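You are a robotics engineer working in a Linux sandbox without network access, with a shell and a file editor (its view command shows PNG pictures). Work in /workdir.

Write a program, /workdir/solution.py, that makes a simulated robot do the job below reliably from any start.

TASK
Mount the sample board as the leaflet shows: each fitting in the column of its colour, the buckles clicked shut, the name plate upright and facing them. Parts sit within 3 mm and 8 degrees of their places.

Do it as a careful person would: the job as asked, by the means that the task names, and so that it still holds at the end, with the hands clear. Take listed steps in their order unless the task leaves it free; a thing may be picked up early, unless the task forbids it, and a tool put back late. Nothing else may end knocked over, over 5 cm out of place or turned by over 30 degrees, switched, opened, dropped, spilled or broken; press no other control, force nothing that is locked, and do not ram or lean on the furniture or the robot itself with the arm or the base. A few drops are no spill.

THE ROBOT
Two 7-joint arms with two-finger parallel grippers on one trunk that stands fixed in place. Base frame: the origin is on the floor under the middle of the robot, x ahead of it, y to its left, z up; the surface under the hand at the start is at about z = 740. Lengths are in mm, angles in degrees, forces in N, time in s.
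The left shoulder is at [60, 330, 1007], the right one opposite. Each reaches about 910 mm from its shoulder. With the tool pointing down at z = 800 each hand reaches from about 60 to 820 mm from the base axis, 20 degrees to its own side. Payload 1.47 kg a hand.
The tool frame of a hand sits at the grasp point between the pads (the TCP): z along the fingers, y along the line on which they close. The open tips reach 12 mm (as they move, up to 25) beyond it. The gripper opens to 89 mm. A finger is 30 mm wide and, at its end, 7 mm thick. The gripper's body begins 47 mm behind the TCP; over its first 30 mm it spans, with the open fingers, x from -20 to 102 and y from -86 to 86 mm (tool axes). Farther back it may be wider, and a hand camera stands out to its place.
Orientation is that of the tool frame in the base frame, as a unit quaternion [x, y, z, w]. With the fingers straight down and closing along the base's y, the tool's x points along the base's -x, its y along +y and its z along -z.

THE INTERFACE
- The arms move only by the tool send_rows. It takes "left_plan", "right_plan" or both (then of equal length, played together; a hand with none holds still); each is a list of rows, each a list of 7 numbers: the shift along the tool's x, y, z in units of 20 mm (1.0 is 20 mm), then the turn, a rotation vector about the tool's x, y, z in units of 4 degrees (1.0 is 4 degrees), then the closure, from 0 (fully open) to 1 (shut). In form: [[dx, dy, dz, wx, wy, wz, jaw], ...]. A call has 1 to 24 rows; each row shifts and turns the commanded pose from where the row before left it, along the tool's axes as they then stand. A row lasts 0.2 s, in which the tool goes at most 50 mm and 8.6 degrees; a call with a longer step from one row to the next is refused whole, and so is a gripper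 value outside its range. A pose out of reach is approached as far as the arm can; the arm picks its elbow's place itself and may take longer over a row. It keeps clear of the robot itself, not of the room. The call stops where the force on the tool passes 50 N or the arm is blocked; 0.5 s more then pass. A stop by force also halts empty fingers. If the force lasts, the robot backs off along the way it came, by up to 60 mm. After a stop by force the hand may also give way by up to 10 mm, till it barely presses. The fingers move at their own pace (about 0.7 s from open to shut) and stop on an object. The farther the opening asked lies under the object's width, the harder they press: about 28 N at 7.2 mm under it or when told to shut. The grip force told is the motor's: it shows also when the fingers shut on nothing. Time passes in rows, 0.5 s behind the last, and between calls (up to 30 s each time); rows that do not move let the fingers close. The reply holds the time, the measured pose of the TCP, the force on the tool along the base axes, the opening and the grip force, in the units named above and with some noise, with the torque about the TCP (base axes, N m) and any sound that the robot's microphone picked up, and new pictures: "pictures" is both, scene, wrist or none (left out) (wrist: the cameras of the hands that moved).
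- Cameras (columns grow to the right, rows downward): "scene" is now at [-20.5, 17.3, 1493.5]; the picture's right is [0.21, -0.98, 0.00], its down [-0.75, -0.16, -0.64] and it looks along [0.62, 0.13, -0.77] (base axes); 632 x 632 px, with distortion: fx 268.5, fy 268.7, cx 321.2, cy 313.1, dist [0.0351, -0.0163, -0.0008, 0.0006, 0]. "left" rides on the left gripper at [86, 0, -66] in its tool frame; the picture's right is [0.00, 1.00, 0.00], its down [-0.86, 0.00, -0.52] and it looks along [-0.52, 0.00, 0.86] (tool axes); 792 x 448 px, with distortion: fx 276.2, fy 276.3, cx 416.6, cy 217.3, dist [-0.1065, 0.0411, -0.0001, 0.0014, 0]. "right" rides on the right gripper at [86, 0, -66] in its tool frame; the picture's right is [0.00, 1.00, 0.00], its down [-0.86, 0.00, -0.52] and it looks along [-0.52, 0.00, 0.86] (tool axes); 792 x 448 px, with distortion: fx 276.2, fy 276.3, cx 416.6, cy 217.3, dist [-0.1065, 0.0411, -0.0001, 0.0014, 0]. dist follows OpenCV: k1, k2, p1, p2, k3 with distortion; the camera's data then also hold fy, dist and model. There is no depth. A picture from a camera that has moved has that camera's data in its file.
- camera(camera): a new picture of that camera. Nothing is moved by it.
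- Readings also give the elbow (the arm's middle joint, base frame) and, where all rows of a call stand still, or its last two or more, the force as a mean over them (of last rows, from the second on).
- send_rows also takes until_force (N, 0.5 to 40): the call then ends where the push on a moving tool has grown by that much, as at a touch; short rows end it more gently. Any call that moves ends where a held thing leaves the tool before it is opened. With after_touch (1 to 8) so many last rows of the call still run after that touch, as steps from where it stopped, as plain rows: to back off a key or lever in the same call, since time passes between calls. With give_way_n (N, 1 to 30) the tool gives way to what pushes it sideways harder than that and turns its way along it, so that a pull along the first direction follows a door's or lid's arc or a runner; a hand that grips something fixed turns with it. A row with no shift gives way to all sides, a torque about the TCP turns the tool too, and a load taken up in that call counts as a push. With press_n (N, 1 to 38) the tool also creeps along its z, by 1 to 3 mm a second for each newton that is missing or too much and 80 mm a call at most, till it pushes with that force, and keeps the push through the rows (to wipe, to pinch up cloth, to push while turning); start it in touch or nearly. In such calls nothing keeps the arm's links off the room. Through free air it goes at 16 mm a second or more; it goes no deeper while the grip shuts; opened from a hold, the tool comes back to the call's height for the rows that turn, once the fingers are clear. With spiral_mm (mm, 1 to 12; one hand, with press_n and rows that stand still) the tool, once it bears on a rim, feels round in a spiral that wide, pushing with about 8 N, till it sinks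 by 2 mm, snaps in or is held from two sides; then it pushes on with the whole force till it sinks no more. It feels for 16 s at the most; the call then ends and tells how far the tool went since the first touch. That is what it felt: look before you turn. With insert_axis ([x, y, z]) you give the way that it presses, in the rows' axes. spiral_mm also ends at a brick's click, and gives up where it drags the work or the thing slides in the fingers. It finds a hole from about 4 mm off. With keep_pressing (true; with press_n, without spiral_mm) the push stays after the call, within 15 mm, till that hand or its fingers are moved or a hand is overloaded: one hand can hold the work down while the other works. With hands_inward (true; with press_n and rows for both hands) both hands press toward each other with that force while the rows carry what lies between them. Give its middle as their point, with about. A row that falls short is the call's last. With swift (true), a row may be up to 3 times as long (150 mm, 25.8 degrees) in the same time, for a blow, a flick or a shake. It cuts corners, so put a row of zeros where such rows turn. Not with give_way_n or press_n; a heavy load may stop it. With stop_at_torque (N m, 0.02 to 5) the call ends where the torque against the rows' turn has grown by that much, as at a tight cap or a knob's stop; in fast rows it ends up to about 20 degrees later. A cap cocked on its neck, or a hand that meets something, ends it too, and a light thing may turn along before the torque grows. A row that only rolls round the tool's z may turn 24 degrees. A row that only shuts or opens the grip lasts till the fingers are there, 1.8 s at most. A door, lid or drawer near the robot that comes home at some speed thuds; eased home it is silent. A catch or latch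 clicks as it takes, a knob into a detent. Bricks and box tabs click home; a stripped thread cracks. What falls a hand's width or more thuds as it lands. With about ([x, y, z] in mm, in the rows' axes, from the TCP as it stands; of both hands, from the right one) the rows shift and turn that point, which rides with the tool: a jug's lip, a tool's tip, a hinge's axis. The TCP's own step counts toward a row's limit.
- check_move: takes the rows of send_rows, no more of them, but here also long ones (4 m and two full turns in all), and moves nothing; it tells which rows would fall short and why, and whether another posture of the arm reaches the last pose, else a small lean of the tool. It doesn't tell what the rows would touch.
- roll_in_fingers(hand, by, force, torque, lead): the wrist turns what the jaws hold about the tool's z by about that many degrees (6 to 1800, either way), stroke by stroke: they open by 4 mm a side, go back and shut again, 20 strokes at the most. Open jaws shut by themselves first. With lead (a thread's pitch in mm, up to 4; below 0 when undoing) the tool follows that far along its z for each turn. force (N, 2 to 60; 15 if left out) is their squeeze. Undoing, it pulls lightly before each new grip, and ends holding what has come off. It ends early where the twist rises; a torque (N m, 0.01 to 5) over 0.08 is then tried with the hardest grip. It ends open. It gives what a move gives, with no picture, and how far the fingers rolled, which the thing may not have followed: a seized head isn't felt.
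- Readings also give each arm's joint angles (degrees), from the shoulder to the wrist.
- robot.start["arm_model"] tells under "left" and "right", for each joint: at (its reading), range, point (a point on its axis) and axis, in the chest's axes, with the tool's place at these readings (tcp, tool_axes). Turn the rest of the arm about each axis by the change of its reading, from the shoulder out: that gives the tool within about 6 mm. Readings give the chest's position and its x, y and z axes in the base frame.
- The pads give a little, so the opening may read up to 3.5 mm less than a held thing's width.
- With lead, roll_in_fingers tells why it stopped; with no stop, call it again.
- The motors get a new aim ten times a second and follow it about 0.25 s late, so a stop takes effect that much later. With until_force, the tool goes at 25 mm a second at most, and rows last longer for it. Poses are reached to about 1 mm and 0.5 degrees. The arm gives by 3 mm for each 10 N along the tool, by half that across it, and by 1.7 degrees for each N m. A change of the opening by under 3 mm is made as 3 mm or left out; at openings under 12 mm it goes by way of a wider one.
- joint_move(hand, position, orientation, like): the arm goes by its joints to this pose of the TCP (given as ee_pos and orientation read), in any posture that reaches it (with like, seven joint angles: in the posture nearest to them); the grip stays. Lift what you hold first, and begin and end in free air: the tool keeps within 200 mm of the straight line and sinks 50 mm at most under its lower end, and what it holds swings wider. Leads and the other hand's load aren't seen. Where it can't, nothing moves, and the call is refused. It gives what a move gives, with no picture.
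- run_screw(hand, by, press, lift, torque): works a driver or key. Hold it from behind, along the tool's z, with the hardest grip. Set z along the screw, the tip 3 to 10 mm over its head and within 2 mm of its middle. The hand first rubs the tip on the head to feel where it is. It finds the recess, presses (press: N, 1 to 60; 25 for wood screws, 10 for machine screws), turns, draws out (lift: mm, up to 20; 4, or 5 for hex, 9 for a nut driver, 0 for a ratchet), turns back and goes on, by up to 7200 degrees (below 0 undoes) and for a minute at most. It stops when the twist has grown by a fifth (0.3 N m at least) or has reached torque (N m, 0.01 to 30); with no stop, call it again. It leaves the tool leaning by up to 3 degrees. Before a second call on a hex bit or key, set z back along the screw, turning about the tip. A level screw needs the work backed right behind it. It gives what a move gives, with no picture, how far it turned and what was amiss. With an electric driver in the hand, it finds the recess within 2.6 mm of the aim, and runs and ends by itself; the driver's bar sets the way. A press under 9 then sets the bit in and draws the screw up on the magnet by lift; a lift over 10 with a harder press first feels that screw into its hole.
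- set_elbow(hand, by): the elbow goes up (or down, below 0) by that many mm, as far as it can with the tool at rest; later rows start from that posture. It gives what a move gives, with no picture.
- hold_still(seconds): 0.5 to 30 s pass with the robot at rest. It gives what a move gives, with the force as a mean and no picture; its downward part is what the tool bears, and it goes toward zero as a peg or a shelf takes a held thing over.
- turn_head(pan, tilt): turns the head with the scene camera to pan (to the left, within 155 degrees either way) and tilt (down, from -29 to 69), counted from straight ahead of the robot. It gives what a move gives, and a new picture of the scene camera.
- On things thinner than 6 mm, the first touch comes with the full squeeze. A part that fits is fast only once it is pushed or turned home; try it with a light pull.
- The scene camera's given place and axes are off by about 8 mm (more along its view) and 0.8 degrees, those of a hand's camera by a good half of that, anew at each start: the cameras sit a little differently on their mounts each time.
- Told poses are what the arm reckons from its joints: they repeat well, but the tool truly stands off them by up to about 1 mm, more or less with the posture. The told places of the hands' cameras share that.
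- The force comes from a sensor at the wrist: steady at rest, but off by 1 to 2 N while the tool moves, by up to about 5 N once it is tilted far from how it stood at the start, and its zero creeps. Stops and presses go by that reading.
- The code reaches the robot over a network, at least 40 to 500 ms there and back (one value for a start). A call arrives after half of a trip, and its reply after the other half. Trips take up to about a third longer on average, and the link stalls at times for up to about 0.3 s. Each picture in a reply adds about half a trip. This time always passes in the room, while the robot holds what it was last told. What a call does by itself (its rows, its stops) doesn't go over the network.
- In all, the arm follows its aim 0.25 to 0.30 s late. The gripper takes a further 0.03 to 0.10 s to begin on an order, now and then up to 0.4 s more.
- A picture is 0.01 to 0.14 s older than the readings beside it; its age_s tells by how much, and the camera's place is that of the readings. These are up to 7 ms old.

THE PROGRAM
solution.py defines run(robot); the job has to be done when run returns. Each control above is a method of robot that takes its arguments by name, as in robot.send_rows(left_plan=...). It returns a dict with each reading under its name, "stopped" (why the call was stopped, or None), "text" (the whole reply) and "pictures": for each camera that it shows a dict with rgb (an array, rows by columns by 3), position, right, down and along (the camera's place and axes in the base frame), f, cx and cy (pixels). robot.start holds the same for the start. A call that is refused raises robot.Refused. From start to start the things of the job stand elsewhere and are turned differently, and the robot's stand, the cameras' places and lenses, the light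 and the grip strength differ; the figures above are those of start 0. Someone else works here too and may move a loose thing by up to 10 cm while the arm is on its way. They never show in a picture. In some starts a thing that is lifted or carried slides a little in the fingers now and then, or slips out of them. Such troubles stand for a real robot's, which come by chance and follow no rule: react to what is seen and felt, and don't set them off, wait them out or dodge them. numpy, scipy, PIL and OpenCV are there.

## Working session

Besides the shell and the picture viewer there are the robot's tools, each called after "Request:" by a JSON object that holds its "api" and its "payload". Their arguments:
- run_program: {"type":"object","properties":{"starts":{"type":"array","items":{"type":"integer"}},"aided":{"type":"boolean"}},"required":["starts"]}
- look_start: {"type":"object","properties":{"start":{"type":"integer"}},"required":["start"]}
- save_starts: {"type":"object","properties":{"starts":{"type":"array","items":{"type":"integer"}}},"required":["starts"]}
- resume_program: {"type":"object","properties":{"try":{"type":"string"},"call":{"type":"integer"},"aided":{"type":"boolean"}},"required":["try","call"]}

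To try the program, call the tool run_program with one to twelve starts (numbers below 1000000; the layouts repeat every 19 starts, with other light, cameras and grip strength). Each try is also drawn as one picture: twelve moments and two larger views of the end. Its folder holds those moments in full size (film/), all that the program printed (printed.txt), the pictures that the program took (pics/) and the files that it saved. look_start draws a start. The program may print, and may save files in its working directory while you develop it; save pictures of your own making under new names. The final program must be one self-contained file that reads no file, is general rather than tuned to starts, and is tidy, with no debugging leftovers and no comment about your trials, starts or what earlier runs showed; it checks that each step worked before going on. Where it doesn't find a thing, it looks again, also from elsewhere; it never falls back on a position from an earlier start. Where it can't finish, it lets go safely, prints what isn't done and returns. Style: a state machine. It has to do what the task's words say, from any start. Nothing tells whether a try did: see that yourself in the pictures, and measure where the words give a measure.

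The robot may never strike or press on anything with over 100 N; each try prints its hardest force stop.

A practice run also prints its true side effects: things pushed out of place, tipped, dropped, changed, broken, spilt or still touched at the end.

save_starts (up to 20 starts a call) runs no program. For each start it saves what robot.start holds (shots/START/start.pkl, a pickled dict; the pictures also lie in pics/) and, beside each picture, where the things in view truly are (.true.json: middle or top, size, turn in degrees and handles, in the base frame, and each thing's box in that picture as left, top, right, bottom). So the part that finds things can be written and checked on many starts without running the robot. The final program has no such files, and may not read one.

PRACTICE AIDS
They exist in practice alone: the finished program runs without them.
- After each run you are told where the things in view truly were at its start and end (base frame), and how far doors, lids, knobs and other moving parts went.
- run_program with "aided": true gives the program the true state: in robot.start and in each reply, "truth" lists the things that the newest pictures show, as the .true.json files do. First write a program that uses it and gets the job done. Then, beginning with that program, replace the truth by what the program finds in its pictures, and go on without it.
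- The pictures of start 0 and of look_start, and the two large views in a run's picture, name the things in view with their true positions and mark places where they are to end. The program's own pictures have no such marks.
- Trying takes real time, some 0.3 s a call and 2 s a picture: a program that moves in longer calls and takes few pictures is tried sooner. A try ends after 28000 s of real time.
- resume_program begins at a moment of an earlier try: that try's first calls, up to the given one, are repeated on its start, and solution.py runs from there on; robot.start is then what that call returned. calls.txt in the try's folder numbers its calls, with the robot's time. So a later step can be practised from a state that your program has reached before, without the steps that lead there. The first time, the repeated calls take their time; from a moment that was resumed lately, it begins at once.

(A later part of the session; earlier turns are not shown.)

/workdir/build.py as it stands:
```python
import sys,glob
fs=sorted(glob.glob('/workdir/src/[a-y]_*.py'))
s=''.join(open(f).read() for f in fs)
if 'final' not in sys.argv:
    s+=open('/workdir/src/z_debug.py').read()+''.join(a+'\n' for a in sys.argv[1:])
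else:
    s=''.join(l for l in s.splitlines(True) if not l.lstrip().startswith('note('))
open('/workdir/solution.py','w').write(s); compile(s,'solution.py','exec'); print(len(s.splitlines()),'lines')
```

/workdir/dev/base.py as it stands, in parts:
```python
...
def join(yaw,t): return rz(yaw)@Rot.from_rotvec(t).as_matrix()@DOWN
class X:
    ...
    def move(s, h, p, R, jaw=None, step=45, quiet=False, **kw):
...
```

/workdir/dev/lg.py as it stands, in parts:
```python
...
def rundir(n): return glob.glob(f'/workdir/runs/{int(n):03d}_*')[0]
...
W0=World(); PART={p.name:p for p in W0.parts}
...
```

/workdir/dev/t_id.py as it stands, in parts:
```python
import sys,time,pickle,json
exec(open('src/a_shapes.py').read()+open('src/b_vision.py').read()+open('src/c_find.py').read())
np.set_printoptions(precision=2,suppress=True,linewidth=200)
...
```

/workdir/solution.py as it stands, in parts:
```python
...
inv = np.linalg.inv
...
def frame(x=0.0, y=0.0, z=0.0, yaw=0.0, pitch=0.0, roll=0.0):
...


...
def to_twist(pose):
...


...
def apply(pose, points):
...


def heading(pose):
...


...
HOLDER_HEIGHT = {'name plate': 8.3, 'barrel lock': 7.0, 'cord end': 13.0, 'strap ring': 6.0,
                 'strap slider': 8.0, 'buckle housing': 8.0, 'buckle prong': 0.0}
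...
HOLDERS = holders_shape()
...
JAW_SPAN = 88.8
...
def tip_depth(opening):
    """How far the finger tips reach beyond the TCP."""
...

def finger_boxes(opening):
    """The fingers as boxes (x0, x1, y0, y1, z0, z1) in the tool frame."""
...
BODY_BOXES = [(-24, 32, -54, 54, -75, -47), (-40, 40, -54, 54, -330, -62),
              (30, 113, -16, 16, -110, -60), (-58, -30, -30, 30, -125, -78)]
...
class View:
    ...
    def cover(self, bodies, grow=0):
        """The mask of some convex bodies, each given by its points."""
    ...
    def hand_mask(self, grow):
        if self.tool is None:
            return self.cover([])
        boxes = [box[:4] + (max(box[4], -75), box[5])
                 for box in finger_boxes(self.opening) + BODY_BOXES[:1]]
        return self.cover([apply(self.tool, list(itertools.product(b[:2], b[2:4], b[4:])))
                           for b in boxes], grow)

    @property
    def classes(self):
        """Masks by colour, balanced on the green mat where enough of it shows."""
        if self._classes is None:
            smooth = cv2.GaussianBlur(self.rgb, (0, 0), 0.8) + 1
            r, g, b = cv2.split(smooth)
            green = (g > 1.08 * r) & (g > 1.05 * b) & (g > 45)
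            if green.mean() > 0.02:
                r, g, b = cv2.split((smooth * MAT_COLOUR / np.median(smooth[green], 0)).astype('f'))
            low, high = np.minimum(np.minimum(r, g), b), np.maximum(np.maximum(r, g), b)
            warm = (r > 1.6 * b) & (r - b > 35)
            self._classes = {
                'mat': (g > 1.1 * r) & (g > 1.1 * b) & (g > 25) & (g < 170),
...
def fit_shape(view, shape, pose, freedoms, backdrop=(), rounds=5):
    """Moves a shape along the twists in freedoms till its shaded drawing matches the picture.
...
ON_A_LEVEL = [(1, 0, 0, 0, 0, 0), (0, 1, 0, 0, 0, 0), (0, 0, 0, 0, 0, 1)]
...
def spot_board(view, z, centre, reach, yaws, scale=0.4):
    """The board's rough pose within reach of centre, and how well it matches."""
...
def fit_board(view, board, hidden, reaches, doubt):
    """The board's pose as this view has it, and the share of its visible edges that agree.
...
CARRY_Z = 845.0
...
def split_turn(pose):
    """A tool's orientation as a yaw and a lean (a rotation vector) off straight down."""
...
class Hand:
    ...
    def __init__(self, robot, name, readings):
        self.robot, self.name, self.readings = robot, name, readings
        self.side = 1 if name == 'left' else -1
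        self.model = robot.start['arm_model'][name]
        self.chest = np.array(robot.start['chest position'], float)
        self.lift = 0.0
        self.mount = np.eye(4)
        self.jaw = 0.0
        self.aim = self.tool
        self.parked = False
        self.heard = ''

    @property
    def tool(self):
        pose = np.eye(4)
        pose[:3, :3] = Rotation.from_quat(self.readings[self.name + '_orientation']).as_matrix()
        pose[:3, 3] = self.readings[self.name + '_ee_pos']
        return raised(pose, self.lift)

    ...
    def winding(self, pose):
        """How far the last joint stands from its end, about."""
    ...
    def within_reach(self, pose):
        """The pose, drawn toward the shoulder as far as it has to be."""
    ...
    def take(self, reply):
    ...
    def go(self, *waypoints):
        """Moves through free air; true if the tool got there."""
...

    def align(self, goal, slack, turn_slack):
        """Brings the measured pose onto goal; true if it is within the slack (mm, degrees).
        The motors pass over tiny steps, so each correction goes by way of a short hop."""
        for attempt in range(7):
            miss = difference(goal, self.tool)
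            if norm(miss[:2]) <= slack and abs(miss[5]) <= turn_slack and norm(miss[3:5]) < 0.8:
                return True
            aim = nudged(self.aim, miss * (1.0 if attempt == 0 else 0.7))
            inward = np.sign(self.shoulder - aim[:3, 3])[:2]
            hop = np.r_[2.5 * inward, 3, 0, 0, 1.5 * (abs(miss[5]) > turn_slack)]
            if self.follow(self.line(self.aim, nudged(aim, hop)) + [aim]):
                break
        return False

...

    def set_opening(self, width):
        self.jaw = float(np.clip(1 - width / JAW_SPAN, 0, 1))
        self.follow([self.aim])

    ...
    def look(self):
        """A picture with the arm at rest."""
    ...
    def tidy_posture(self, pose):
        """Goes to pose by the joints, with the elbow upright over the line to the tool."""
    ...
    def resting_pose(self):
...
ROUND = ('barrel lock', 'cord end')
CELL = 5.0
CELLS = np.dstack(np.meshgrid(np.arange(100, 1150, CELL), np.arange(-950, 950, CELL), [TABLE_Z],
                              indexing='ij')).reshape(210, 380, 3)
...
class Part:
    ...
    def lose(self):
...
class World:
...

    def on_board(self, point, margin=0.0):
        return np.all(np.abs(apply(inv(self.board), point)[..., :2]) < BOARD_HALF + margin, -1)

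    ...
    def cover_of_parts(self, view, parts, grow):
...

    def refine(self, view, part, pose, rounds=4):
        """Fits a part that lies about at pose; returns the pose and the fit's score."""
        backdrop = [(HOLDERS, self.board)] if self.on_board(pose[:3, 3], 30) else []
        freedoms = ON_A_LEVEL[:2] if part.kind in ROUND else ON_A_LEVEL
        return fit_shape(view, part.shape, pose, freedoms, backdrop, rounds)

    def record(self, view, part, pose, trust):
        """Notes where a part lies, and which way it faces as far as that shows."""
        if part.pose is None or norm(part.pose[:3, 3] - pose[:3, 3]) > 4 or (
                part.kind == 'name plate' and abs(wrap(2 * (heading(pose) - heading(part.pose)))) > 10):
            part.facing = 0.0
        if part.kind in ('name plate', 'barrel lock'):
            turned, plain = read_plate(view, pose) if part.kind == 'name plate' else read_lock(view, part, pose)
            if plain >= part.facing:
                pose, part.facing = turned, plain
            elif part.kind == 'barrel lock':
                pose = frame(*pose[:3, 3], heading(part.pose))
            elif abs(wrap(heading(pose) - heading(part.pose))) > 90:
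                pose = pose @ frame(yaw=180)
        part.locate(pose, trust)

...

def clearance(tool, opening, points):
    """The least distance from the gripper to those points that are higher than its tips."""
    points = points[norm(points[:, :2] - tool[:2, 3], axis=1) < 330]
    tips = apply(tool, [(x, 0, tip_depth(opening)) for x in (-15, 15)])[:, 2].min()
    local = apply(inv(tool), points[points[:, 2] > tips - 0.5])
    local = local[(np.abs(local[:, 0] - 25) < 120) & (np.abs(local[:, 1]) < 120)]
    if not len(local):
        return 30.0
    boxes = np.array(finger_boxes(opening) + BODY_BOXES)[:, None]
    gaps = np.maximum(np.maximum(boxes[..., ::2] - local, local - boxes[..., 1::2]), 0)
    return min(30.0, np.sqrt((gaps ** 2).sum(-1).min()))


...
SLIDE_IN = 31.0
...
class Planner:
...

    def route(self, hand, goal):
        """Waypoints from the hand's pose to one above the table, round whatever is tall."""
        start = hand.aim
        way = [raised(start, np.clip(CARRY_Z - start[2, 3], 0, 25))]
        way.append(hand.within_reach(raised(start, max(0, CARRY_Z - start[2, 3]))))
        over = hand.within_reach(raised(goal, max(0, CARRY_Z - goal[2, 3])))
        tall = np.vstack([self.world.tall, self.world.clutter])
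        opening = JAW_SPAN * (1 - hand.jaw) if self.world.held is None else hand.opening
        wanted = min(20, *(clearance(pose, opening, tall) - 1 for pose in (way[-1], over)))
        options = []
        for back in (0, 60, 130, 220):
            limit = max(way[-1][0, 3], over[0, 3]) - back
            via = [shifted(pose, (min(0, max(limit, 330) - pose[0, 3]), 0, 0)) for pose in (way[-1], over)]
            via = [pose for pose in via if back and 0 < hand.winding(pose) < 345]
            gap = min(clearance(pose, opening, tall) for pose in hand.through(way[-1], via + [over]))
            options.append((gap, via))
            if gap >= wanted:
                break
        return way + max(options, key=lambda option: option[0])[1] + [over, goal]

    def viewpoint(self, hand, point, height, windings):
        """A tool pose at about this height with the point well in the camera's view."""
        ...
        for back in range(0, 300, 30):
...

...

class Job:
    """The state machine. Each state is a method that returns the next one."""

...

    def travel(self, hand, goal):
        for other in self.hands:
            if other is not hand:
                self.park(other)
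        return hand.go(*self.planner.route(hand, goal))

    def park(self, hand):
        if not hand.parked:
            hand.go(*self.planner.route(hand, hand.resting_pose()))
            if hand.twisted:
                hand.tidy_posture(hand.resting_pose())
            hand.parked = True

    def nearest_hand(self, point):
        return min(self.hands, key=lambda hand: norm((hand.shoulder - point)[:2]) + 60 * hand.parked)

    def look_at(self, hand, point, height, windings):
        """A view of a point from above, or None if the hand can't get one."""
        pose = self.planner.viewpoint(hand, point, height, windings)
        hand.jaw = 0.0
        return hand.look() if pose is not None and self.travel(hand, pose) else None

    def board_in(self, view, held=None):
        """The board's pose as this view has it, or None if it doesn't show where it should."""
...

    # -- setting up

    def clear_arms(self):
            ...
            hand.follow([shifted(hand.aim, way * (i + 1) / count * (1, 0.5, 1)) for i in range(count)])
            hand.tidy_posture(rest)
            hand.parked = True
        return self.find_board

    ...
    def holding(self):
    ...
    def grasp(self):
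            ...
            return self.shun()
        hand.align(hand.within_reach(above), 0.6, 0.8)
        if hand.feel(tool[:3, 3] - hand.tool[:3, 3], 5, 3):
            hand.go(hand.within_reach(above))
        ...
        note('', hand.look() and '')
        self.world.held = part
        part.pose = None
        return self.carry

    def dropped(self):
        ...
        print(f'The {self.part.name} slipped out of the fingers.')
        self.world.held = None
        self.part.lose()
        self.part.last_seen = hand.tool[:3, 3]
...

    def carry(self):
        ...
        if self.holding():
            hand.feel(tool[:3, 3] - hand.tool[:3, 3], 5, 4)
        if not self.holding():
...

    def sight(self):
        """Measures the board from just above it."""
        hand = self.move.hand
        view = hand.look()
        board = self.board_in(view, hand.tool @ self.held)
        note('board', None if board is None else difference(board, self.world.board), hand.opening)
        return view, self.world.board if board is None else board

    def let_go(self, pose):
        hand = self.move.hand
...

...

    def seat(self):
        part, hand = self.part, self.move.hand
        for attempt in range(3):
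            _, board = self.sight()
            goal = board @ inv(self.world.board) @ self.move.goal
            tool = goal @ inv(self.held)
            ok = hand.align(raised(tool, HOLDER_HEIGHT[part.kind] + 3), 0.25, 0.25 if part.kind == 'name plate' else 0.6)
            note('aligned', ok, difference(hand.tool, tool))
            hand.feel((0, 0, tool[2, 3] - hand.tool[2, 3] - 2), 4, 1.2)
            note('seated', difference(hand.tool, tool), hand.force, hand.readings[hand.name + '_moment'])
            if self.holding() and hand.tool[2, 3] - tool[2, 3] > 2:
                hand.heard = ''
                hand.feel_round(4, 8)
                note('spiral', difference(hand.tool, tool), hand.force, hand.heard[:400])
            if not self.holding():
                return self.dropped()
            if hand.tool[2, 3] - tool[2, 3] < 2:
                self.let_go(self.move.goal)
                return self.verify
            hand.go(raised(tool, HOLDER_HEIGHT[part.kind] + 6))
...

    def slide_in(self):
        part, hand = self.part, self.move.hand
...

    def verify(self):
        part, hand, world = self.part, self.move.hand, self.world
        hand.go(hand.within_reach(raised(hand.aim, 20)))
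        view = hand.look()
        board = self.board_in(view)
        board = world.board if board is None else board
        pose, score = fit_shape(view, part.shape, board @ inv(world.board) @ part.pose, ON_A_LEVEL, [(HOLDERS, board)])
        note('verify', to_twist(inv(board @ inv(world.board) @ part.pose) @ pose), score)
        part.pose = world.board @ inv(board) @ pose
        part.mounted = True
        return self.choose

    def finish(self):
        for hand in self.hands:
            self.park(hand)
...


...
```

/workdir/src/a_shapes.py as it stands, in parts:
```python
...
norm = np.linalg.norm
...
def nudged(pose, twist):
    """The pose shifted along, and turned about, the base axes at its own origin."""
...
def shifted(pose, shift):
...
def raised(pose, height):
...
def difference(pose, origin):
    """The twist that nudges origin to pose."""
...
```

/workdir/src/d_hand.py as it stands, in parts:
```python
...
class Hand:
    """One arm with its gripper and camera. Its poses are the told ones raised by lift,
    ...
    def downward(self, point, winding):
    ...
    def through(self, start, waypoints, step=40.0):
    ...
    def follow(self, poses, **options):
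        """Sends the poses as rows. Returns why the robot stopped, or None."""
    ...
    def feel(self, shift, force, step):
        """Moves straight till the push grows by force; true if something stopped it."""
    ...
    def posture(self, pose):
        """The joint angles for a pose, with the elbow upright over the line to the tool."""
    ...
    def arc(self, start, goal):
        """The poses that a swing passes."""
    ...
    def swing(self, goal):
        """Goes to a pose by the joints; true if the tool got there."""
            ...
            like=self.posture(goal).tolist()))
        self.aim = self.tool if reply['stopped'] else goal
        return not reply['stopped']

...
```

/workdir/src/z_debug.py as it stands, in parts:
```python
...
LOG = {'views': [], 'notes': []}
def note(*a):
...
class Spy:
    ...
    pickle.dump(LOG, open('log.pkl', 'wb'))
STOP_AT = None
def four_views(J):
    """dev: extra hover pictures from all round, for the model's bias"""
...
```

```bash
cd /workdir && cat > dev/x_hyst.py <<'EOF'
def run(robot):
    robot=Spy(robot); rd=dict(robot.start); rng=np.random.default_rng(1)
    h=Hand(robot,'left',rd); h.jaw=0.5
    h.follow(h.through(h.aim,[raised(h.aim,30)]))
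    for (x,y,w) in ((680,20,30),(560,150,200)):
        P=h.downward((x,y,880),w); t0=rd['time_s']; h.swing(P); print('swing',rd['time_s']-t0,difference(P,h.tool),rd['left_joint angles'],rd['left_elbow'])
        rad=(P[:3,3]-h.shoulder)*(1,1,0); rad/=norm(rad); tan=np.cross((0,0,1),rad); A=np.array([rad,tan,(0,0,1)])
        def rep(tag,G):
            d=difference(h.tool,G); c=difference(h.aim,G); print('  ',tag,'tool',A@d[:3],d[3:],'aim',A@c[:3],c[5].round(2),np.array(rd['left_joint angles']))
        for k in range(3):
            G=nudged(P,np.r_[rng.uniform(-8,8,2),-20,0,0,rng.uniform(-3,3)])
            h.follow(h.through(h.aim,[raised(G,20),G])); rep('down',G)
            h.follow([h.aim]*5); rep('wait',G)
            for i in range(4):
                h.follow([shifted(h.aim,0.4*rad+0.4*tan)]); rep('step+',G)
            for i in range(4):
                h.follow([shifted(h.aim,-0.4*rad-0.4*tan)]); rep('step-',G)
            for i in range(3):
                miss=difference(G,h.tool); miss[2]=0; miss[3:5]=0
                aim=nudged(h.aim,miss); up=raised(aim,6)
                h.follow([shifted(up,3*tan),up,raised(aim,3),aim]); rep('vhop',G)
            h.feel((0,0,-4),4,1.2); rep('feel4',raised(G,-4))
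            h.feel((0,0,-6),4,1.2); rep('feel10',raised(G,-10))
EOF
python build.py "$(cat dev/x_hyst.py)"
```

```text
1938 lines
```

Request:
{"api": "resume_program", "payload": {"try": "007_start0", "call": 3}}

```text
start 0: the program ran to its end; ended at 125 s after 93 calls; force stops 0; side effects: none; picture: runs/008_start0/film.png
truly, at the start (base frame, mm): orange buckle housing middle [477.0, 431.0, 746.0], turned -107.0 degrees; orange strap slider middle [426.0, 332.0, 744.0], turned 161.0 degrees; orange strap ring middle [668.0, 524.0, 744.0], turned -119.0 degrees; orange barrel lock middle [507.0, -223.0, 755.0], turned -119.0 degrees; orange cord end middle [534.0, -317.0, 749.0], turned -10.0 degrees; purple buckle housing middle [579.0, -135.0, 746.0], turned -106.0 degrees; purple strap slider middle [737.0, 325.0, 744.0], turned 31.0 degrees; purple strap ring middle [595.0, 542.0, 744.0], turned 32.0 degrees; purple barrel lock middle [416.0, 3.0, 755.0], turned -158.0 degrees; purple cord end middle [553.0, -282.0, 749.0], turned 176.0 degrees; white buckle housing middle [528.0, 351.0, 746.0], turned -81.0 degrees; white strap slider middle [597.0, -217.0, 744.0], turned -152.0 degrees; white strap ring middle [463.0, 551.0, 744.0], turned -149.0 degrees; white barrel lock middle [762.0, -338.0, 755.0], turned 156.0 degrees; white cord end middle [596.0, 271.0, 749.0], turned -1.0 degrees; name plate middle [736.0, -223.0, 756.0], turned 167.0 degrees
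truly, at the end (base frame, mm): orange buckle housing middle [477.0, 431.0, 746.0], turned -107.0 degrees; orange strap slider middle [426.0, 332.0, 744.0], turned 161.0 degrees; orange strap ring middle [668.0, 524.0, 744.0], turned -119.0 degrees; orange barrel lock middle [507.0, -223.0, 755.0], turned -119.0 degrees; orange cord end middle [534.0, -317.0, 749.0], turned -10.0 degrees; purple buckle housing middle [579.0, -135.0, 746.0], turned -106.0 degrees; purple strap slider middle [737.0, 325.0, 744.0], turned 31.0 degrees; purple strap ring middle [595.0, 542.0, 744.0], turned 32.0 degrees; purple barrel lock middle [416.0, 3.0, 755.0], turned -158.0 degrees; purple cord end middle [553.0, -282.0, 749.0], turned 176.0 degrees; white buckle housing middle [528.0, 351.0, 746.0], turned -81.0 degrees; white strap slider middle [597.0, -217.0, 744.0], turned -152.0 degrees; white strap ring middle [463.0, 551.0, 744.0], turned -149.0 degrees; white barrel lock middle [762.0, -338.0, 755.0], turned 156.0 degrees; white cord end middle [596.0, 271.0, 749.0], turned -1.0 degrees; name plate middle [736.0, -223.0, 756.0], turned 167.0 degrees
0.   0.   0.18] aim [0. 0. 0.] -0.0 [ 21.1  17.9  -1.8 112.4   0.7  49.7  18.1]
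   vhop tool [-0.17  0.24  0.  ] [ 0.    0.   -0.28] aim [-0.06  0.1   0.  ] -0.18 [ 21.   17.9  -1.7 112.5   0.7  49.6  17.6]
   vhop tool [ 0.53  0.07 -0.1 ] [0.   0.   0.18] aim [ 0.11 -0.14  0.  ] 0.1 [ 21.1  18.1  -1.8 112.3   0.7  49.7  18.1]
   vhop tool [-0.63 -0.24 -0.2 ] [0.   0.   0.18] aim [-0.43 -0.21  0.  ] -0.07 [ 21.1  17.9  -1.7 112.5   0.7  49.6  18.2]
   feel4 tool [-0.41 -0.27 -0.7 ] [0.   0.   0.18] aim [-0.43 -0.21  0.  ] -0.07 [ 21.   18.3  -1.7 112.7   0.7  49.   18.2]
   feel10 tool [-0.29 -0.01 -0.4 ] [0.   0.   0.18] aim [-0.43 -0.21  0.  ] -0.07 [ 21.   18.9  -1.7 113.    0.7  48.1  18.1]
   down tool [-0.33  0.47  0.2 ] [-0.12 -0.23  0.15] aim [0. 0. 0.] 0.0 [ 21.7  18.7  -1.4 111.3   0.6  49.8  19.7]
   wait tool [-0.33  0.47  0.2 ] [-0.12 -0.23  0.15] aim [0. 0. 0.] 0.0 [ 21.7  18.7  -1.4 111.3   0.6  49.7  19.7]
   step+ tool [-0.33  0.47  0.2 ] [-0.12 -0.23  0.15] aim [0.4 0.4 0. ] 0.0 [ 21.7  18.7  -1.4 111.4   0.6  49.7  19.7]
   step+ tool [0.75 1.29 0.  ] [-0.12 -0.23  0.15] aim [0.8 0.8 0. ] 0.0 [ 21.6  18.8  -1.4 111.1   0.6  49.8  19.7]
   step+ tool [ 0.69  1.16 -0.1 ] [-0.12 -0.23  0.15] aim [1.2 1.2 0. ] 0.0 [ 21.6  18.8  -1.4 111.1   0.6  49.8  19.7]
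   step+ tool [1.94 1.82 0.2 ] [-0.12 -0.23  0.15] aim [1.6 1.6 0. ] 0.0 [ 21.5  19.   -1.4 110.9   0.6  49.9  19.6]
   step- tool [0.7  0.84 0.1 ] [-0.12 -0.23  0.15] aim [1.2 1.2 0. ] 0.0 [ 21.6  18.8  -1.4 111.2   0.6  49.8  19.7]
   step- tool [0.79 0.88 0.2 ] [-0.12 -0.23  0.15] aim [0.8 0.8 0. ] 0.0 [ 21.6  18.8  -1.4 111.1   0.6  49.8  19.7]
   step- tool [-0.11  0.44  0.3 ] [-0.12 -0.23  0.15] aim [0.4 0.4 0. ] 0.0 [ 21.7  18.7  -1.4 111.4   0.6  49.7  19.7]
   step- tool [-0.05  0.57  0.3 ] [-0.12 -0.23  0.15] aim [0. 0. 0.] 0.0 [ 21.6  18.7  -1.4 111.4   0.6  49.7  19.7]
   vhop tool [-0.28 -0.57 -0.3 ] [-0.11 -0.11 -0.31] aim [ 0.05 -0.57  0.  ] -0.15 [ 21.6  18.8  -1.3 111.3   0.5  49.8  19.4]
   vhop tool [-0.45 -0.1  -0.2 ] [-0.   -0.11  0.15] aim [0.33 0.   0.  ] 0.16 [ 21.6  18.8  -1.3 111.3   0.6  49.9  19.8]
   vhop tool [ 0.8   0.56 -0.1 ] [-0.   -0.11  0.15] aim [0.78 0.1  0.  ] 0.01 [ 21.5  19.   -1.3 111.    0.6  49.9  19.8]
   feel4 tool [0.62 0.18 0.3 ] [-0.   -0.11  0.15] aim [0.78 0.1  0.  ] 0.01 [ 21.6  19.2  -1.3 111.3   0.5  49.4  19.8]
   feel10 tool [ 0.94  0.18 -0.2 ] [-0.   -0.11  0.15] aim [0.78 0.1  0.  ] 0.01 [ 21.5  19.9  -1.2 111.5   0.6  48.5  19.8]
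```

```bash
cd /workdir && cut -c1-150 runs/008*/printed.txt | head -52
```

```text
swing 3.0 [ 0.5   0.5  -0.1  -0.23  0.11 -0.23] [25.6, 53.3, 2.3, 51.7, -2.1, 75.2, -148.8] [299.1, 213.1, 1139.8]
   down tool [-0.48  0.09  0.3 ] [ 0.23  0.   -0.04] aim [0. 0. 0.] 0.0 [  24.6   52.7    2.9   56.    -2.6   71.5 -151.6]
   wait tool [-0.43 -0.    0.5 ] [ 0.23  0.   -0.04] aim [0. 0. 0.] 0.0 [  24.6   52.6    2.9   56.    -2.6   71.5 -151.6]
   step+ tool [0.19 0.53 0.4 ] [ 0.23  0.   -0.04] aim [0.4 0.4 0. ] 0.0 [  24.6   52.9    2.9   55.6   -2.6   71.7 -151.7]
   step+ tool [0.24 0.45 0.4 ] [ 0.23  0.   -0.04] aim [0.8 0.8 0. ] 0.0 [  24.6   52.9    2.9   55.6   -2.6   71.7 -151.7]
   step+ tool [1.09 0.98 0.4 ] [ 0.23  0.   -0.04] aim [1.2 1.2 0. ] 0.0 [  24.5   53.2    2.9   55.    -2.6   71.9 -151.7]
   step+ tool [1.85 1.92 0.3 ] [ 0.23  0.   -0.04] aim [1.6 1.6 0. ] 0.0 [  24.5   53.5    2.9   54.5   -2.6   72.1 -151.8]
   step- tool [0.91 0.89 0.1 ] [ 0.23  0.   -0.04] aim [1.2 1.2 0. ] 0.0 [  24.5   53.2    2.9   55.1   -2.6   71.8 -151.7]
   step- tool [1.09 0.98 0.2 ] [ 0.23  0.   -0.04] aim [0.8 0.8 0. ] 0.0 [  24.5   53.2    2.9   55.1   -2.6   71.9 -151.7]
   step- tool [-0.03  0.31  0.1 ] [ 0.23  0.   -0.04] aim [0.4 0.4 0. ] 0.0 [  24.6   52.9    2.9   55.6   -2.6   71.6 -151.7]
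   step- tool [0.01 0.45 0.2 ] [ 0.23  0.   -0.04] aim [0. 0. 0.] 0.0 [  24.6   52.9    2.9   55.6   -2.6   71.6 -151.7]
   vhop tool [ 0.06 -0.76  0.2 ] [ 0.23  0.   -0.04] aim [-0.01 -0.45  0.  ] 0.04 [  24.6   52.8    3.    55.8   -2.7   71.6 -151.5]
   vhop tool [ 0.33  0.49 -0.3 ] [ 0.23  0.   -0.04] aim [-0.07  0.32  0.  ] 0.08 [  24.5   52.9    3.1   55.6   -2.8   71.6 -151.6]
   vhop tool [-0.43 -0.   -0.1 ] [ 0.23  0.   -0.04] aim [-0.4  -0.17  0.  ] 0.12 [  24.4   52.7    3.2   55.9   -2.9   71.5 -151.5]
   feel4 tool [-0.08 -0.27 -0.5 ] [ 0.23  0.   -0.04] aim [-0.4  -0.17  0.  ] 0.12 [  24.4   53.     3.3   56.2   -3.    71.  -151.5]
   feel10 tool [-0.17 -0.31  0.  ] [ 0.23  0.   -0.04] aim [-0.4  -0.17  0.  ] 0.12 [  24.4   53.2    3.3   56.7   -3.    70.2 -151.4]
   down tool [-0.03 -0.11  0.2 ] [ 0.23  0.01 -0.23] aim [0. 0. 0.] 0.0 [  25.1   57.2    3.3   47.9   -3.1   75.1 -149.6]
   wait tool [-0.21  0.02 -0.2 ] [ 0.23  0.01 -0.23] aim [0. 0. 0.] 0.0 [  25.1   57.1    3.3   48.2   -3.1   74.8 -149.6]
   step+ tool [-0.12  0.06 -0.2 ] [ 0.23  0.01 -0.23] aim [0.4 0.4 0. ] 0.0 [  25.1   57.1    3.3   48.2   -3.1   74.8 -149.6]
   step+ tool [0.77 0.73 0.  ] [ 0.23  0.01 -0.23] aim [0.8 0.8 0. ] 0.0 [  25.1   57.4    3.3   47.6   -3.1   75.1 -149.7]
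   step+ tool [1.54 1.45 0.2 ] [ 0.23 -0.11 -0.23] aim [1.2 1.2 0. ] 0.0 [  25.    57.8    3.3   47.    -3.1   75.4 -149.7]
   step+ tool [1.36 1.58 0.1 ] [ 0.23  0.01 -0.23] aim [1.6 1.6 0. ] 0.0 [  25.    57.8    3.3   47.    -3.1   75.4 -149.7]
   step- tool [1.36 1.58 0.1 ] [ 0.23  0.01 -0.23] aim [1.2 1.2 0. ] 0.0 [  25.    57.8    3.3   47.    -3.1   75.4 -149.7]
   step- tool [0.55 0.73 0.  ] [ 0.23  0.01 -0.23] aim [0.8 0.8 0. ] 0.0 [  25.1   57.4    3.3   47.7   -3.1   75.1 -149.6]
   step- tool [ 0.64  0.78 -0.1 ] [ 0.23  0.01 -0.23] aim [0.4 0.4 0. ] 0.0 [  25.1   57.4    3.3   47.6   -3.1   75.1 -149.7]
   step- tool [-0.12  0.06  0.2 ] [ 0.23  0.01 -0.23] aim [0. 0. 0.] 0.0 [  25.1   57.     3.4   48.3   -3.1   74.8 -149.6]
   vhop tool [ 0.24  0.47 -0.3 ] [0.23 0.01 0.23] aim [ 0.12 -0.06  0.  ] 0.23 [  25.    57.3    3.4   47.9   -3.1   75.  -149.1]
   vhop tool [ 0.06 -0.07  0.4 ] [0.23 0.01 0.23] aim [-0.12 -0.53  0.  ] -0.01 [  25.1   57.1    3.5   48.    -3.2   75.  -149. ]
   vhop tool [ 0.33 -0.16 -0.4 ] [ 0.34  0.01 -0.34] aim [-0.18 -0.46  0.  ] -0.24 [  25.    57.4    3.6   47.8   -3.4   75.1 -149.5]
   feel4 tool [ 0.19 -0.11 -0.3 ] [ 0.23  0.01 -0.34] aim [-0.18 -0.46  0.  ] -0.24 [  25.    57.4    3.7   48.4   -3.4   74.4 -149.4]
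   feel10 tool [ 0.51 -0.29 -0.5 ] [ 0.23  0.01 -0.34] aim [-0.18 -0.46  0.  ] -0.24 [  24.9   57.7    3.7   48.9   -3.5   73.6 -149.4]
   down tool [-0.87  0.3  -0.5 ] [-0.12  0.11 -0.06] aim [0. 0. 0.] 0.0 [  24.5   55.6    4.    51.    -3.4   73.5 -148.5]
   wait tool [-0.55  0.34  0.2 ] [-0.11 -0.   -0.06] aim [0. 0. 0.] 0.0 [  24.5   55.6    4.    51.    -3.4   73.5 -148.5]
   step+ tool [ 0.03  0.97 -0.4 ] [-0.11 -0.   -0.06] aim [0.4 0.4 0. ] 0.0 [  24.5   55.9    4.    50.4   -3.4   73.7 -148.6]
   step+ tool [0.07 0.88 0.  ] [-0.11 -0.   -0.06] aim [0.8 0.8 0. ] 0.0 [  24.5   55.9    4.    50.4   -3.4   73.7 -148.6]
   step+ tool [0.79 1.68 0.1 ] [-0.11 -0.   -0.06] aim [1.2 1.2 0. ] 0.0 [  24.5   56.2    4.    49.8   -3.4   74.  -148.7]
   step+ tool [0.83 1.59 0.2 ] [-0.11 -0.   -0.06] aim [1.6 1.6 0. ] 0.0 [  24.5   56.2    4.    49.8   -3.4   74.  -148.7]
   step- tool [0.83 1.59 0.2 ] [-0.11 -0.   -0.06] aim [1.2 1.2 0. ] 0.0 [  24.5   56.2    4.    49.8   -3.4   74.  -148.7]
   step- tool [0.83 1.59 0.2 ] [-0.11 -0.   -0.06] aim [0.8 0.8 0. ] 0.0 [  24.5   56.2    4.    49.8   -3.4   74.  -148.7]
   step- tool [0.34 1.01 0.3 ] [-0.11 -0.   -0.06] aim [0.4 0.4 0. ] 0.0 [  24.5   55.9    4.    50.4   -3.4   73.7 -148.6]
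   step- tool [0.3 1.1 0.2] [-0.11 -0.   -0.06] aim [0. 0. 0.] 0.0 [  24.5   55.9    4.    50.4   -3.4   73.7 -148.6]
   vhop tool [-0.33 -1.    0.1 ] [-0.11 -0.   -0.06] aim [-0.3 -1.1  0. ] 0.06 [  24.6   55.7    4.1   50.8   -3.5   73.6 -148.4]
   vhop tool [ 0.21 -0.06  0.  ] [-0.11 -0.   -0.06] aim [ 0.04 -0.1   0.  ] 0.13 [  24.5   55.9    4.2   50.3   -3.5   73.7 -148.5]
   vhop tool [ 0.16 -0.2   0.2 ] [-0.11 -0.   -0.06] aim [-0.17 -0.04  0.  ] 0.19 [  25.8   55.9    1.4   50.3   -1.2   73.8 -149.4]
   feel4 tool [ 0.3  -0.02  0.3 ] [-0.11 -0.   -0.06] aim [-0.17 -0.04  0.  ] 0.19 [  25.8   56.     1.5   50.8   -1.2   73.2 -149.3]
   feel10 tool [ 0.03 -0.15 -0.6 ] [-0.11 -0.   -0.06] aim [-0.17 -0.04  0.  ] 0.19 [  25.7   56.1    1.6   51.6   -1.3   72.2 -149.3]
swing 4.200000000000003 [-0.3   0.    0.    0.    0.   -0.14] [21.8, 17.0, -2.2, 110.1, 0.8, 52.9, 19.5] [187.0, 281.0, 1271.9]
   down tool [ 0.14 -0.22  0.8 ] [ 0.   0.  -0.2] aim [0. 0. 0.] -0.0 [ 21.7  17.1  -2.1 113.4   0.8  49.4  19.3]
   wait tool [-0.14 -0.32  0.3 ] [ 0.   0.  -0.2] aim [0. 0. 0.] -0.0 [ 21.7  17.1  -2.1 113.6   0.8  49.3  19.3]
   step+ tool [0.51 0.23 0.4 ] [ 0.   0.  -0.2] aim [0.4 0.4 0. ] -0.0 [ 21.6  17.3  -2.1 113.4   0.8  49.4  19.3]
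   step+ tool [0.55 0.14 0.5 ] [ 0.   0.  -0.2] aim [0.8 0.8 0. ] -0.0 [ 21.6  17.3  -2.1 113.4   0.8  49.4  19.3]
   step+ tool [1.42 0.66 0.1 ] [ 0.   0.  -0.2] aim [1.2 1.2 0. ] -0.0 [ 21.6  17.4  -2.1 113.1   0.8  49.5  19.2]
```

```bash
cd /workdir && python - <<'EOF'
def sub(f,a,b,n=1):
    s=open(f).read(); assert a in s,(f,a); open(f,'w').write(s.replace(a,b,n))
def cut(f,a,b,new):
    s=open(f).read(); i=s.index(a); j=s.index(b,i) if b else len(s); open(f,'w').write(s[:i]+new+s[j:])
A,B,C,D,E,F,G=[f'src/{n}.py' for n in('a_shapes','b_vision','c_find','d_hand','e_world','f_plan','g_job')]
cut(D,"    def align(","    def set_opening(","")
cut(D,"        self.parked = False\n        reply = self.take(self.robot.joint_move(","        self.aim = self.tool if reply",'''        self.parked = False
        try:
            reply = self.take(self.robot.joint_move(
                hand=self.name, position=raised(goal, -self.lift)[:3, 3].tolist(),
                orientation=Rotation.from_matrix(goal[:3, :3]).as_quat().tolist(),
                like=self.posture(goal).tolist()))
        except self.robot.Refused:
            return self.go(goal)
''')
cut(F,"    def route(","    def viewpoint(",'''    def route(self, hand, goal):
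        """Poses to swing through from the hand's pose to goal, round whatever is tall."""
        start, tall = hand.aim, self.world.tall_things
        opening = JAW_SPAN * (1 - hand.jaw) if hand.load is None else hand.opening
        wanted = min(20, *(clearance(pose, opening, tall, hand.load) - 1 for pose in (start, goal)))
        options = []
        for back in (0, 60, 130, 220):
            limit = max(start[0, 3] - back, goal[0, 3] - back, 330)
            way = [hand.within_reach(hand.downward((limit, *pose[1:3, 3]), np.clip(hand.winding(pose), 10, 340)))
                   for pose in (start, goal) if pose[0, 3] > limit] + [goal]
            gap = min(clearance(pose, opening, tall, hand.load)
                      for a, b in zip([start] + way, way) for pose in hand.arc(a, b))
            options.append((gap, way))
            if gap >= wanted:
                break
        return max(options, key=lambda option: option[0])[1]

''')
s=open(F).read().replace("        tall = np.vstack([self.world.tall, self.world.clutter])\n","        tall = self.world.tall_things\n"); open(F,'w').write(s)
sub(E,"    def on_board(self",'''    @property
    def tall_things(self):
        return np.vstack([self.tall, self.clutter])

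    def on_board(self''')
cut(E,"def clearance(",None,'''def clearance(tool, opening, points, load=None):
    """The least distance from the gripper and its load (points in the tool frame) to those
    points that are higher than its tips."""
    points = points[norm(points[:, :2] - tool[:2, 3], axis=1) < 330]
    tips = apply(tool, [(x, 0, tip_depth(opening)) for x in (-15, 15)])[:, 2].min()
    local = apply(inv(tool), points[points[:, 2] > tips - 0.5])
    local = local[(np.abs(local[:, 0] - 25) < 120) & (np.abs(local[:, 1]) < 120)]
    if not len(local):
        return 30.0
    boxes = finger_boxes(opening) + BODY_BOXES
    if load is not None:
        boxes.append(np.c_[load.min(0), load.max(0)].ravel())
    boxes = np.array(boxes)[:, None]
    gaps = np.maximum(np.maximum(boxes[..., ::2] - local, local - boxes[..., 1::2]), 0)
    return min(30.0, np.sqrt((gaps ** 2).sum(-1).min()))
''')
sub(D,"        self.parked = False\n        self.heard = ''\n","        self.load = None\n        self.parked = False\n        self.heard = ''\n")
cut(E,"    def refine(self","    def record(",'''    def refine(self, view, part, pose, rounds=4, board=None):
        """Fits a part that lies about at pose; returns the pose and the fit's score."""
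        backdrop = [(HOLDERS, self.board if board is None else board)] * int(self.on_board(pose[:3, 3], 30))
        freedoms = ON_A_LEVEL[:2] if part.kind in ROUND else ON_A_LEVEL
        sag = LOOKS_LOWER.get(part.kind, 0.6)
        pose, score = fit_shape(view, part.shape, raised(pose, -sag), freedoms, backdrop, rounds)
        return raised(pose, sag), score

    def sight_board(self, view, hidden):
        """The board's pose as this view has it, or None. Follows the board if it has slid."""
        hidden = hidden | view.hand_mask(6) | self.cover_of_parts(view, self.parts, 4)
        board, share = fit_board(view, self.board, hidden, (6, 4, 2.5, 1.5), (1.0, 0.15))
        if share < 0.55:
            yaws = heading(self.board) + np.arange(-20, 21, 2)
            rough, _ = spot_board(view, self.board[2, 3], self.board[:2, 3], 110, yaws, 0.7)
            board, share = fit_board(view, rough, hidden, (10, 7, 4, 2.5, 1.5), (3.0, 0.4))
        note('board', difference(board, self.board), share)
        if share < 0.4:
            return None
        level = frame(*board[:2, 3], self.board[2, 3], heading(board))
        slid = difference(level, self.board)
        if norm(slid[:2]) > 1.8 or abs(slid[5]) > 0.4:
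            for part in self.parts:
                if part.pose is not None and self.on_board(part.pose[:3, 3]):
                    part.pose = level @ inv(self.board) @ part.pose
            self.board = level
        return board

''')
sub(E,"CELL = 5.0\n","LOOKS_LOWER = {'barrel lock': 1.0, 'cord end': 0.2, 'name plate': 0.3}  # for their rounded edges\nCELL = 5.0\n")
cut(G,"    def travel(","    def nearest_hand(",'''    def travel(self, hand, goal):
        """Takes a hand up, across and down to goal; true if it got there."""
        for other in self.hands:
            if other is not hand:
                self.park(other)
        return self.cross(hand, goal)

    def cross(self, hand, goal):
        rise = CARRY_Z - hand.aim[2, 3]
        if rise > 1 and not hand.go(raised(hand.aim, min(rise, 25)),
                                    hand.within_reach(raised(hand.aim, rise))):
            return False
        over = hand.within_reach(raised(goal, max(0, CARRY_Z - goal[2, 3])))
        if not all(hand.swing(pose) for pose in self.planner.route(hand, over)):
            return False
        return norm(difference(goal, over)) < 0.5 or hand.go(goal)

    def park(self, hand):
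        if not hand.parked:
            hand.parked = self.cross(hand, hand.resting_pose())

''')
cut(G,"    def board_in(","    # -- setting up","")
sub(G,"hand.tidy_posture(rest)\n            hand.parked = True","hand.parked = hand.swing(rest)")
sub(G,"        hand.align(hand.within_reach(above), 0.6, 0.8)\n        if hand.feel(tool[:3, 3] - hand.tool[:3, 3], 5, 3):","        if hand.feel(tool[:3, 3] - hand.aim[:3, 3], 5, 3):")
sub(G,"        self.world.held = part\n","        hand.load = apply(self.held, part.shape.points)\n        self.world.held = part\n")
sub(G,"        self.world.held = None\n        self.part.lose()","        self.world.held = hand.load = None\n        self.part.lose()")
sub(G,"        self.world.held = None\n        self.part.locate","        self.world.held = hand.load = None\n        self.part.locate")
sub(G,"hand.feel(tool[:3, 3] - hand.tool[:3, 3], 5, 4)","hand.feel(tool[:3, 3] - hand.aim[:3, 3], 5, 4)")
cut(G,"    def sight(","    def let_go(",'''    def sight(self):
        """A view from just above the board, and the board's pose in it."""
        hand = self.move.hand
        view = hand.look()
        board = self.world.sight_board(view, view.cover([apply(hand.tool, hand.load)], 6))
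        return view, self.world.board if board is None else board

''')
cut(G,"    def seat(","    def slide_in(",'''    def seat(self):
        """Lowers the part over its holder, trying a little to each side where it meets the rim."""
        part, hand = self.part, self.move.hand
        local = inv(self.world.board) @ self.move.goal
        _, board = self.sight()
        for aside in SEARCH:
            tool = board @ local @ inv(self.held) @ frame(*aside)
            hand.go(raised(tool, HOLDER_HEIGHT[part.kind] + 2.5))
            hand.feel((0, 0, -HOLDER_HEIGHT[part.kind] - 4.5), 3, 1.2)
            note('seated', aside, difference(hand.tool, tool), hand.force, hand.opening)
            if not self.holding():
                return self.dropped()
            if hand.tool[2, 3] - tool[2, 3] < 2:
                self.let_go(self.world.board @ local)
                return self.verify
            hand.go(raised(tool, HOLDER_HEIGHT[part.kind] + 2.5))
        return self.finish

''')
cut(G,"    def verify(","    def finish(",'''    def verify(self):
        part, hand, world = self.part, self.move.hand, self.world
        hand.go(hand.within_reach(raised(hand.aim, 20)))
        view = hand.look()
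        board = world.sight_board(view, False)
        board = world.board if board is None else board
        expected = board @ inv(world.board) @ part.pose
        pose, score = world.refine(view, part, expected, 5, board)
        note('verify', to_twist(inv(expected) @ pose), score)
        part.pose = world.board @ inv(board) @ pose
        part.mounted = True
        return self.choose

''')
sub(G,"class Job:",'''SEARCH = [(0, 0), (1.1, 0), (-1.1, 0), (0, 1.1), (0, -1.1),
          (1.1, 1.1), (-1.1, 1.1), (-1.1, -1.1), (1.1, -1.1), (2.3, 0), (-2.3, 0)]


class Job:''')
# debug: snapshots
Z='src/z_debug.py'
cut(Z,"def run(robot):","STOP_AT = None",'''def snapshot(J):
    w=J.world
    return dict(board=w.board, leaflet=w.leaflet, tall=w.tall.astype('f'), clutter=w.clutter.astype('f'), maps=[np.packbits(m) for m in (w.mat,w.seen,w.sharp)],
        parts=[{k:v for k,v in p.__dict__.items() if k not in ('shape','grips','cloud','place','turns','yaws')} for p in w.parts], attempts=[J.attempts[p] for p in w.parts],
        hands=[dict(lift=h.lift,mount=h.mount,jaw=h.jaw,aim=h.aim,parked=h.parked) for h in J.hands],
        start={k:J.robot.start[k] for k in ('arm_model','chest position')})
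def restore(J,S):
    w=J.world; w.board,w.leaflet,w.tall,w.clutter=S['board'],S['leaflet'],S['tall'],S['clutter']
    w.mat,w.seen,w.sharp=[np.unpackbits(m)[:w.mat.size].reshape(w.mat.shape)>0 for m in S['maps']]
    for p,d,a in zip(w.parts,S['parts'],S['attempts']): p.__dict__.update(d); J.attempts[p]=a
    for h,d in zip(J.hands,S['hands']): h.__dict__.update(d)
def run(robot):
    global JOB
    robot = Spy(robot)
    if SNAP: robot.start=dict(robot.start,**SNAP['start']); robot.n=SNAP['call']
    J = JOB = Job(robot); state = J.clear_arms; LOG['snaps']={}
    if SNAP: restore(J,SNAP); state=J.choose
    try:
        if SETUP: state=SETUP(J) or state
        while state:
            J.state_name = state.__name__; t0 = time.process_time(); n0 = robot.n
            if J.state_name=='choose':
                LOG['snaps'][n0]=dict(snapshot(J),call=n0)
            nxt = state(); R = J.hands[0].readings
            h = J.move.hand if J.move else J.hands[0]
            if J.state_name != 'choose':
                print(f"[{n0}-{robot.n}] t={R['time_s']:.0f} cpu={time.process_time()-t0:.1f} {J.state_name} {J.part.name if J.part else ''} {h.name} J={np.round(R[h.name+'_joint angles']).astype(int).tolist()}")
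            if J.state_name == 'approach' and J.move:
                m = J.move; note('plan', 'mounts' if m.mounts else f'RELAY {m.goal[:3,3]}', 'cost', m.cost, 'gripyaw', round(split_turn(m.grip.pose)[0]), 'pitch', m.grip.pitch, 'open', m.opening, 'facing', J.part.facing, None if J.part.pose is None else J.part.pose)
            if J.state_name == 'survey':
                note('board', J.world.board, 'leaflet', J.world.leaflet, 'clutter', len(J.world.clutter))
                for hd in J.hands: note(hd.name, hd.mount, hd.lift)
                for p in J.world.parts: note(p.name, None if p.pose is None else np.r_[p.pose[:3, 3], heading(p.pose)], p.trust, p.facing)
                LOG['maps'] = (J.world.mat.copy(), J.world.seen.copy(), J.world.clutter, J.world.tall)
            if STOP_AT and STOP_AT(J): break
            state = nxt
    except Exception:
        print(traceback.format_exc())
    pickle.dump(LOG, open('log.pkl', 'wb'))
SNAP = SETUP = None
''')
s=open(Z).read(); s=s[:s.index('def four_views')]; open(Z,'w').write(s)
open('build.py','w').write('''import sys,glob,pickle,base64,zlib,re
fs=sorted(glob.glob('/workdir/src/[a-y]_*.py'))
s=''.join(open(f).read() for f in fs)
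if 'final' not in sys.argv:
    s+=open('/workdir/src/z_debug.py').read()
    for a in sys.argv[1:]:
        m=re.fullmatch(r'(\\d+):(\\d+)',a)
        if m:
            S=pickle.load(open(glob.glob(f'/workdir/runs/{int(m[1]):03d}_*')[0]+'/log.pkl','rb'))['snaps'][int(m[2])]
            a='import base64,zlib\\nSNAP=pickle.loads(zlib.decompress(base64.b64decode(%r)))'%base64.b64encode(zlib.compress(pickle.dumps(S)))
        s+=a+'\\n'
else:
    s=''.join(l for l in s.splitlines(True) if not l.lstrip().startswith('note('))
open('/workdir/solution.py','w').write(s); compile(s,'solution.py','exec'); print(len(s.splitlines()),'lines')
''')
EOF
cat > dev/x_plug.py <<'EOF'
def slide_in(self):
    part, hand = self.part, self.move.hand
    view, board = self.sight()
    housing = next(p for p in self.world.parts if p.kind == 'buckle housing' and p.colour == part.colour)
    seen, score = self.world.refine(view, housing, board @ inv(self.world.board) @ housing.pose, 5, board)
    note('housing', to_twist(inv(board @ housing.place) @ seen), score)
    goal = seen @ inv(housing.place) @ part.place
    tool = goal @ frame(-SLIDE_IN) @ inv(self.held)
    hand.go(raised(tool, 0.5))
    note('down', difference(hand.tool, tool), hand.force)
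    for k in range(24):
        hand.heard=''
        hand.follow([shifted(hand.aim, goal[:3,0]*1.6)]); hand.follow([hand.aim]*2)
        note(k, difference(hand.tool, goal @ inv(self.held))[:3], 'aim', difference(hand.aim, goal @ inv(self.held))[0], hand.readings[hand.name+'_mean force'], hand.opening)
    self.sight()
    return None
Job.slide_in=slide_in
def SETUP(J):
    for p in J.world.parts:
        if p.name=='orange buckle housing': J.attempts[p]=99
EOF
python - <<'EOF'
exec(open('/workdir/dev/lg.py').read())
L=pickle.load(open(rundir(7)+'/log.pkl','rb')); e=[e for e in L['views'] if e['call']==613][0]
st=pickle.load(open('/workdir/shots/0/start.pkl','rb'))
mat,seen,cl,tall=L['maps']
mounts={x['hand']:x['mount'] for x in L['views']}
parts=[]
for p in W0.parts:
    P,m=e['parts'][p.name]; parts.append(dict(pose=P,mounted=m or p.name=='purple buckle housing',trust=0.8,facing=1.0,last_seen=None if P is None else P[:3,3]))
S=dict(call=613,board=e['board'],leaflet=frame(820.4,169.4,740,-9),tall=tall,clutter=cl,maps=[np.packbits(m) for m in (mat,seen,seen)],parts=parts,attempts=[0]*19,
  hands=[dict(lift=0.0,mount=mounts['left'],jaw=1-49/88.8,parked=False),dict(lift=0.38,mount=mounts['right'],jaw=0.5,parked=True)],start={k:st[k] for k in('arm_model','chest position')})
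L['snaps']={613:S}; pickle.dump(L,open(rundir(7)+'/log.pkl','wb'))
EOF
python build.py 7:613 "$(cat dev/x_plug.py)"
```

```text
1956 lines
```

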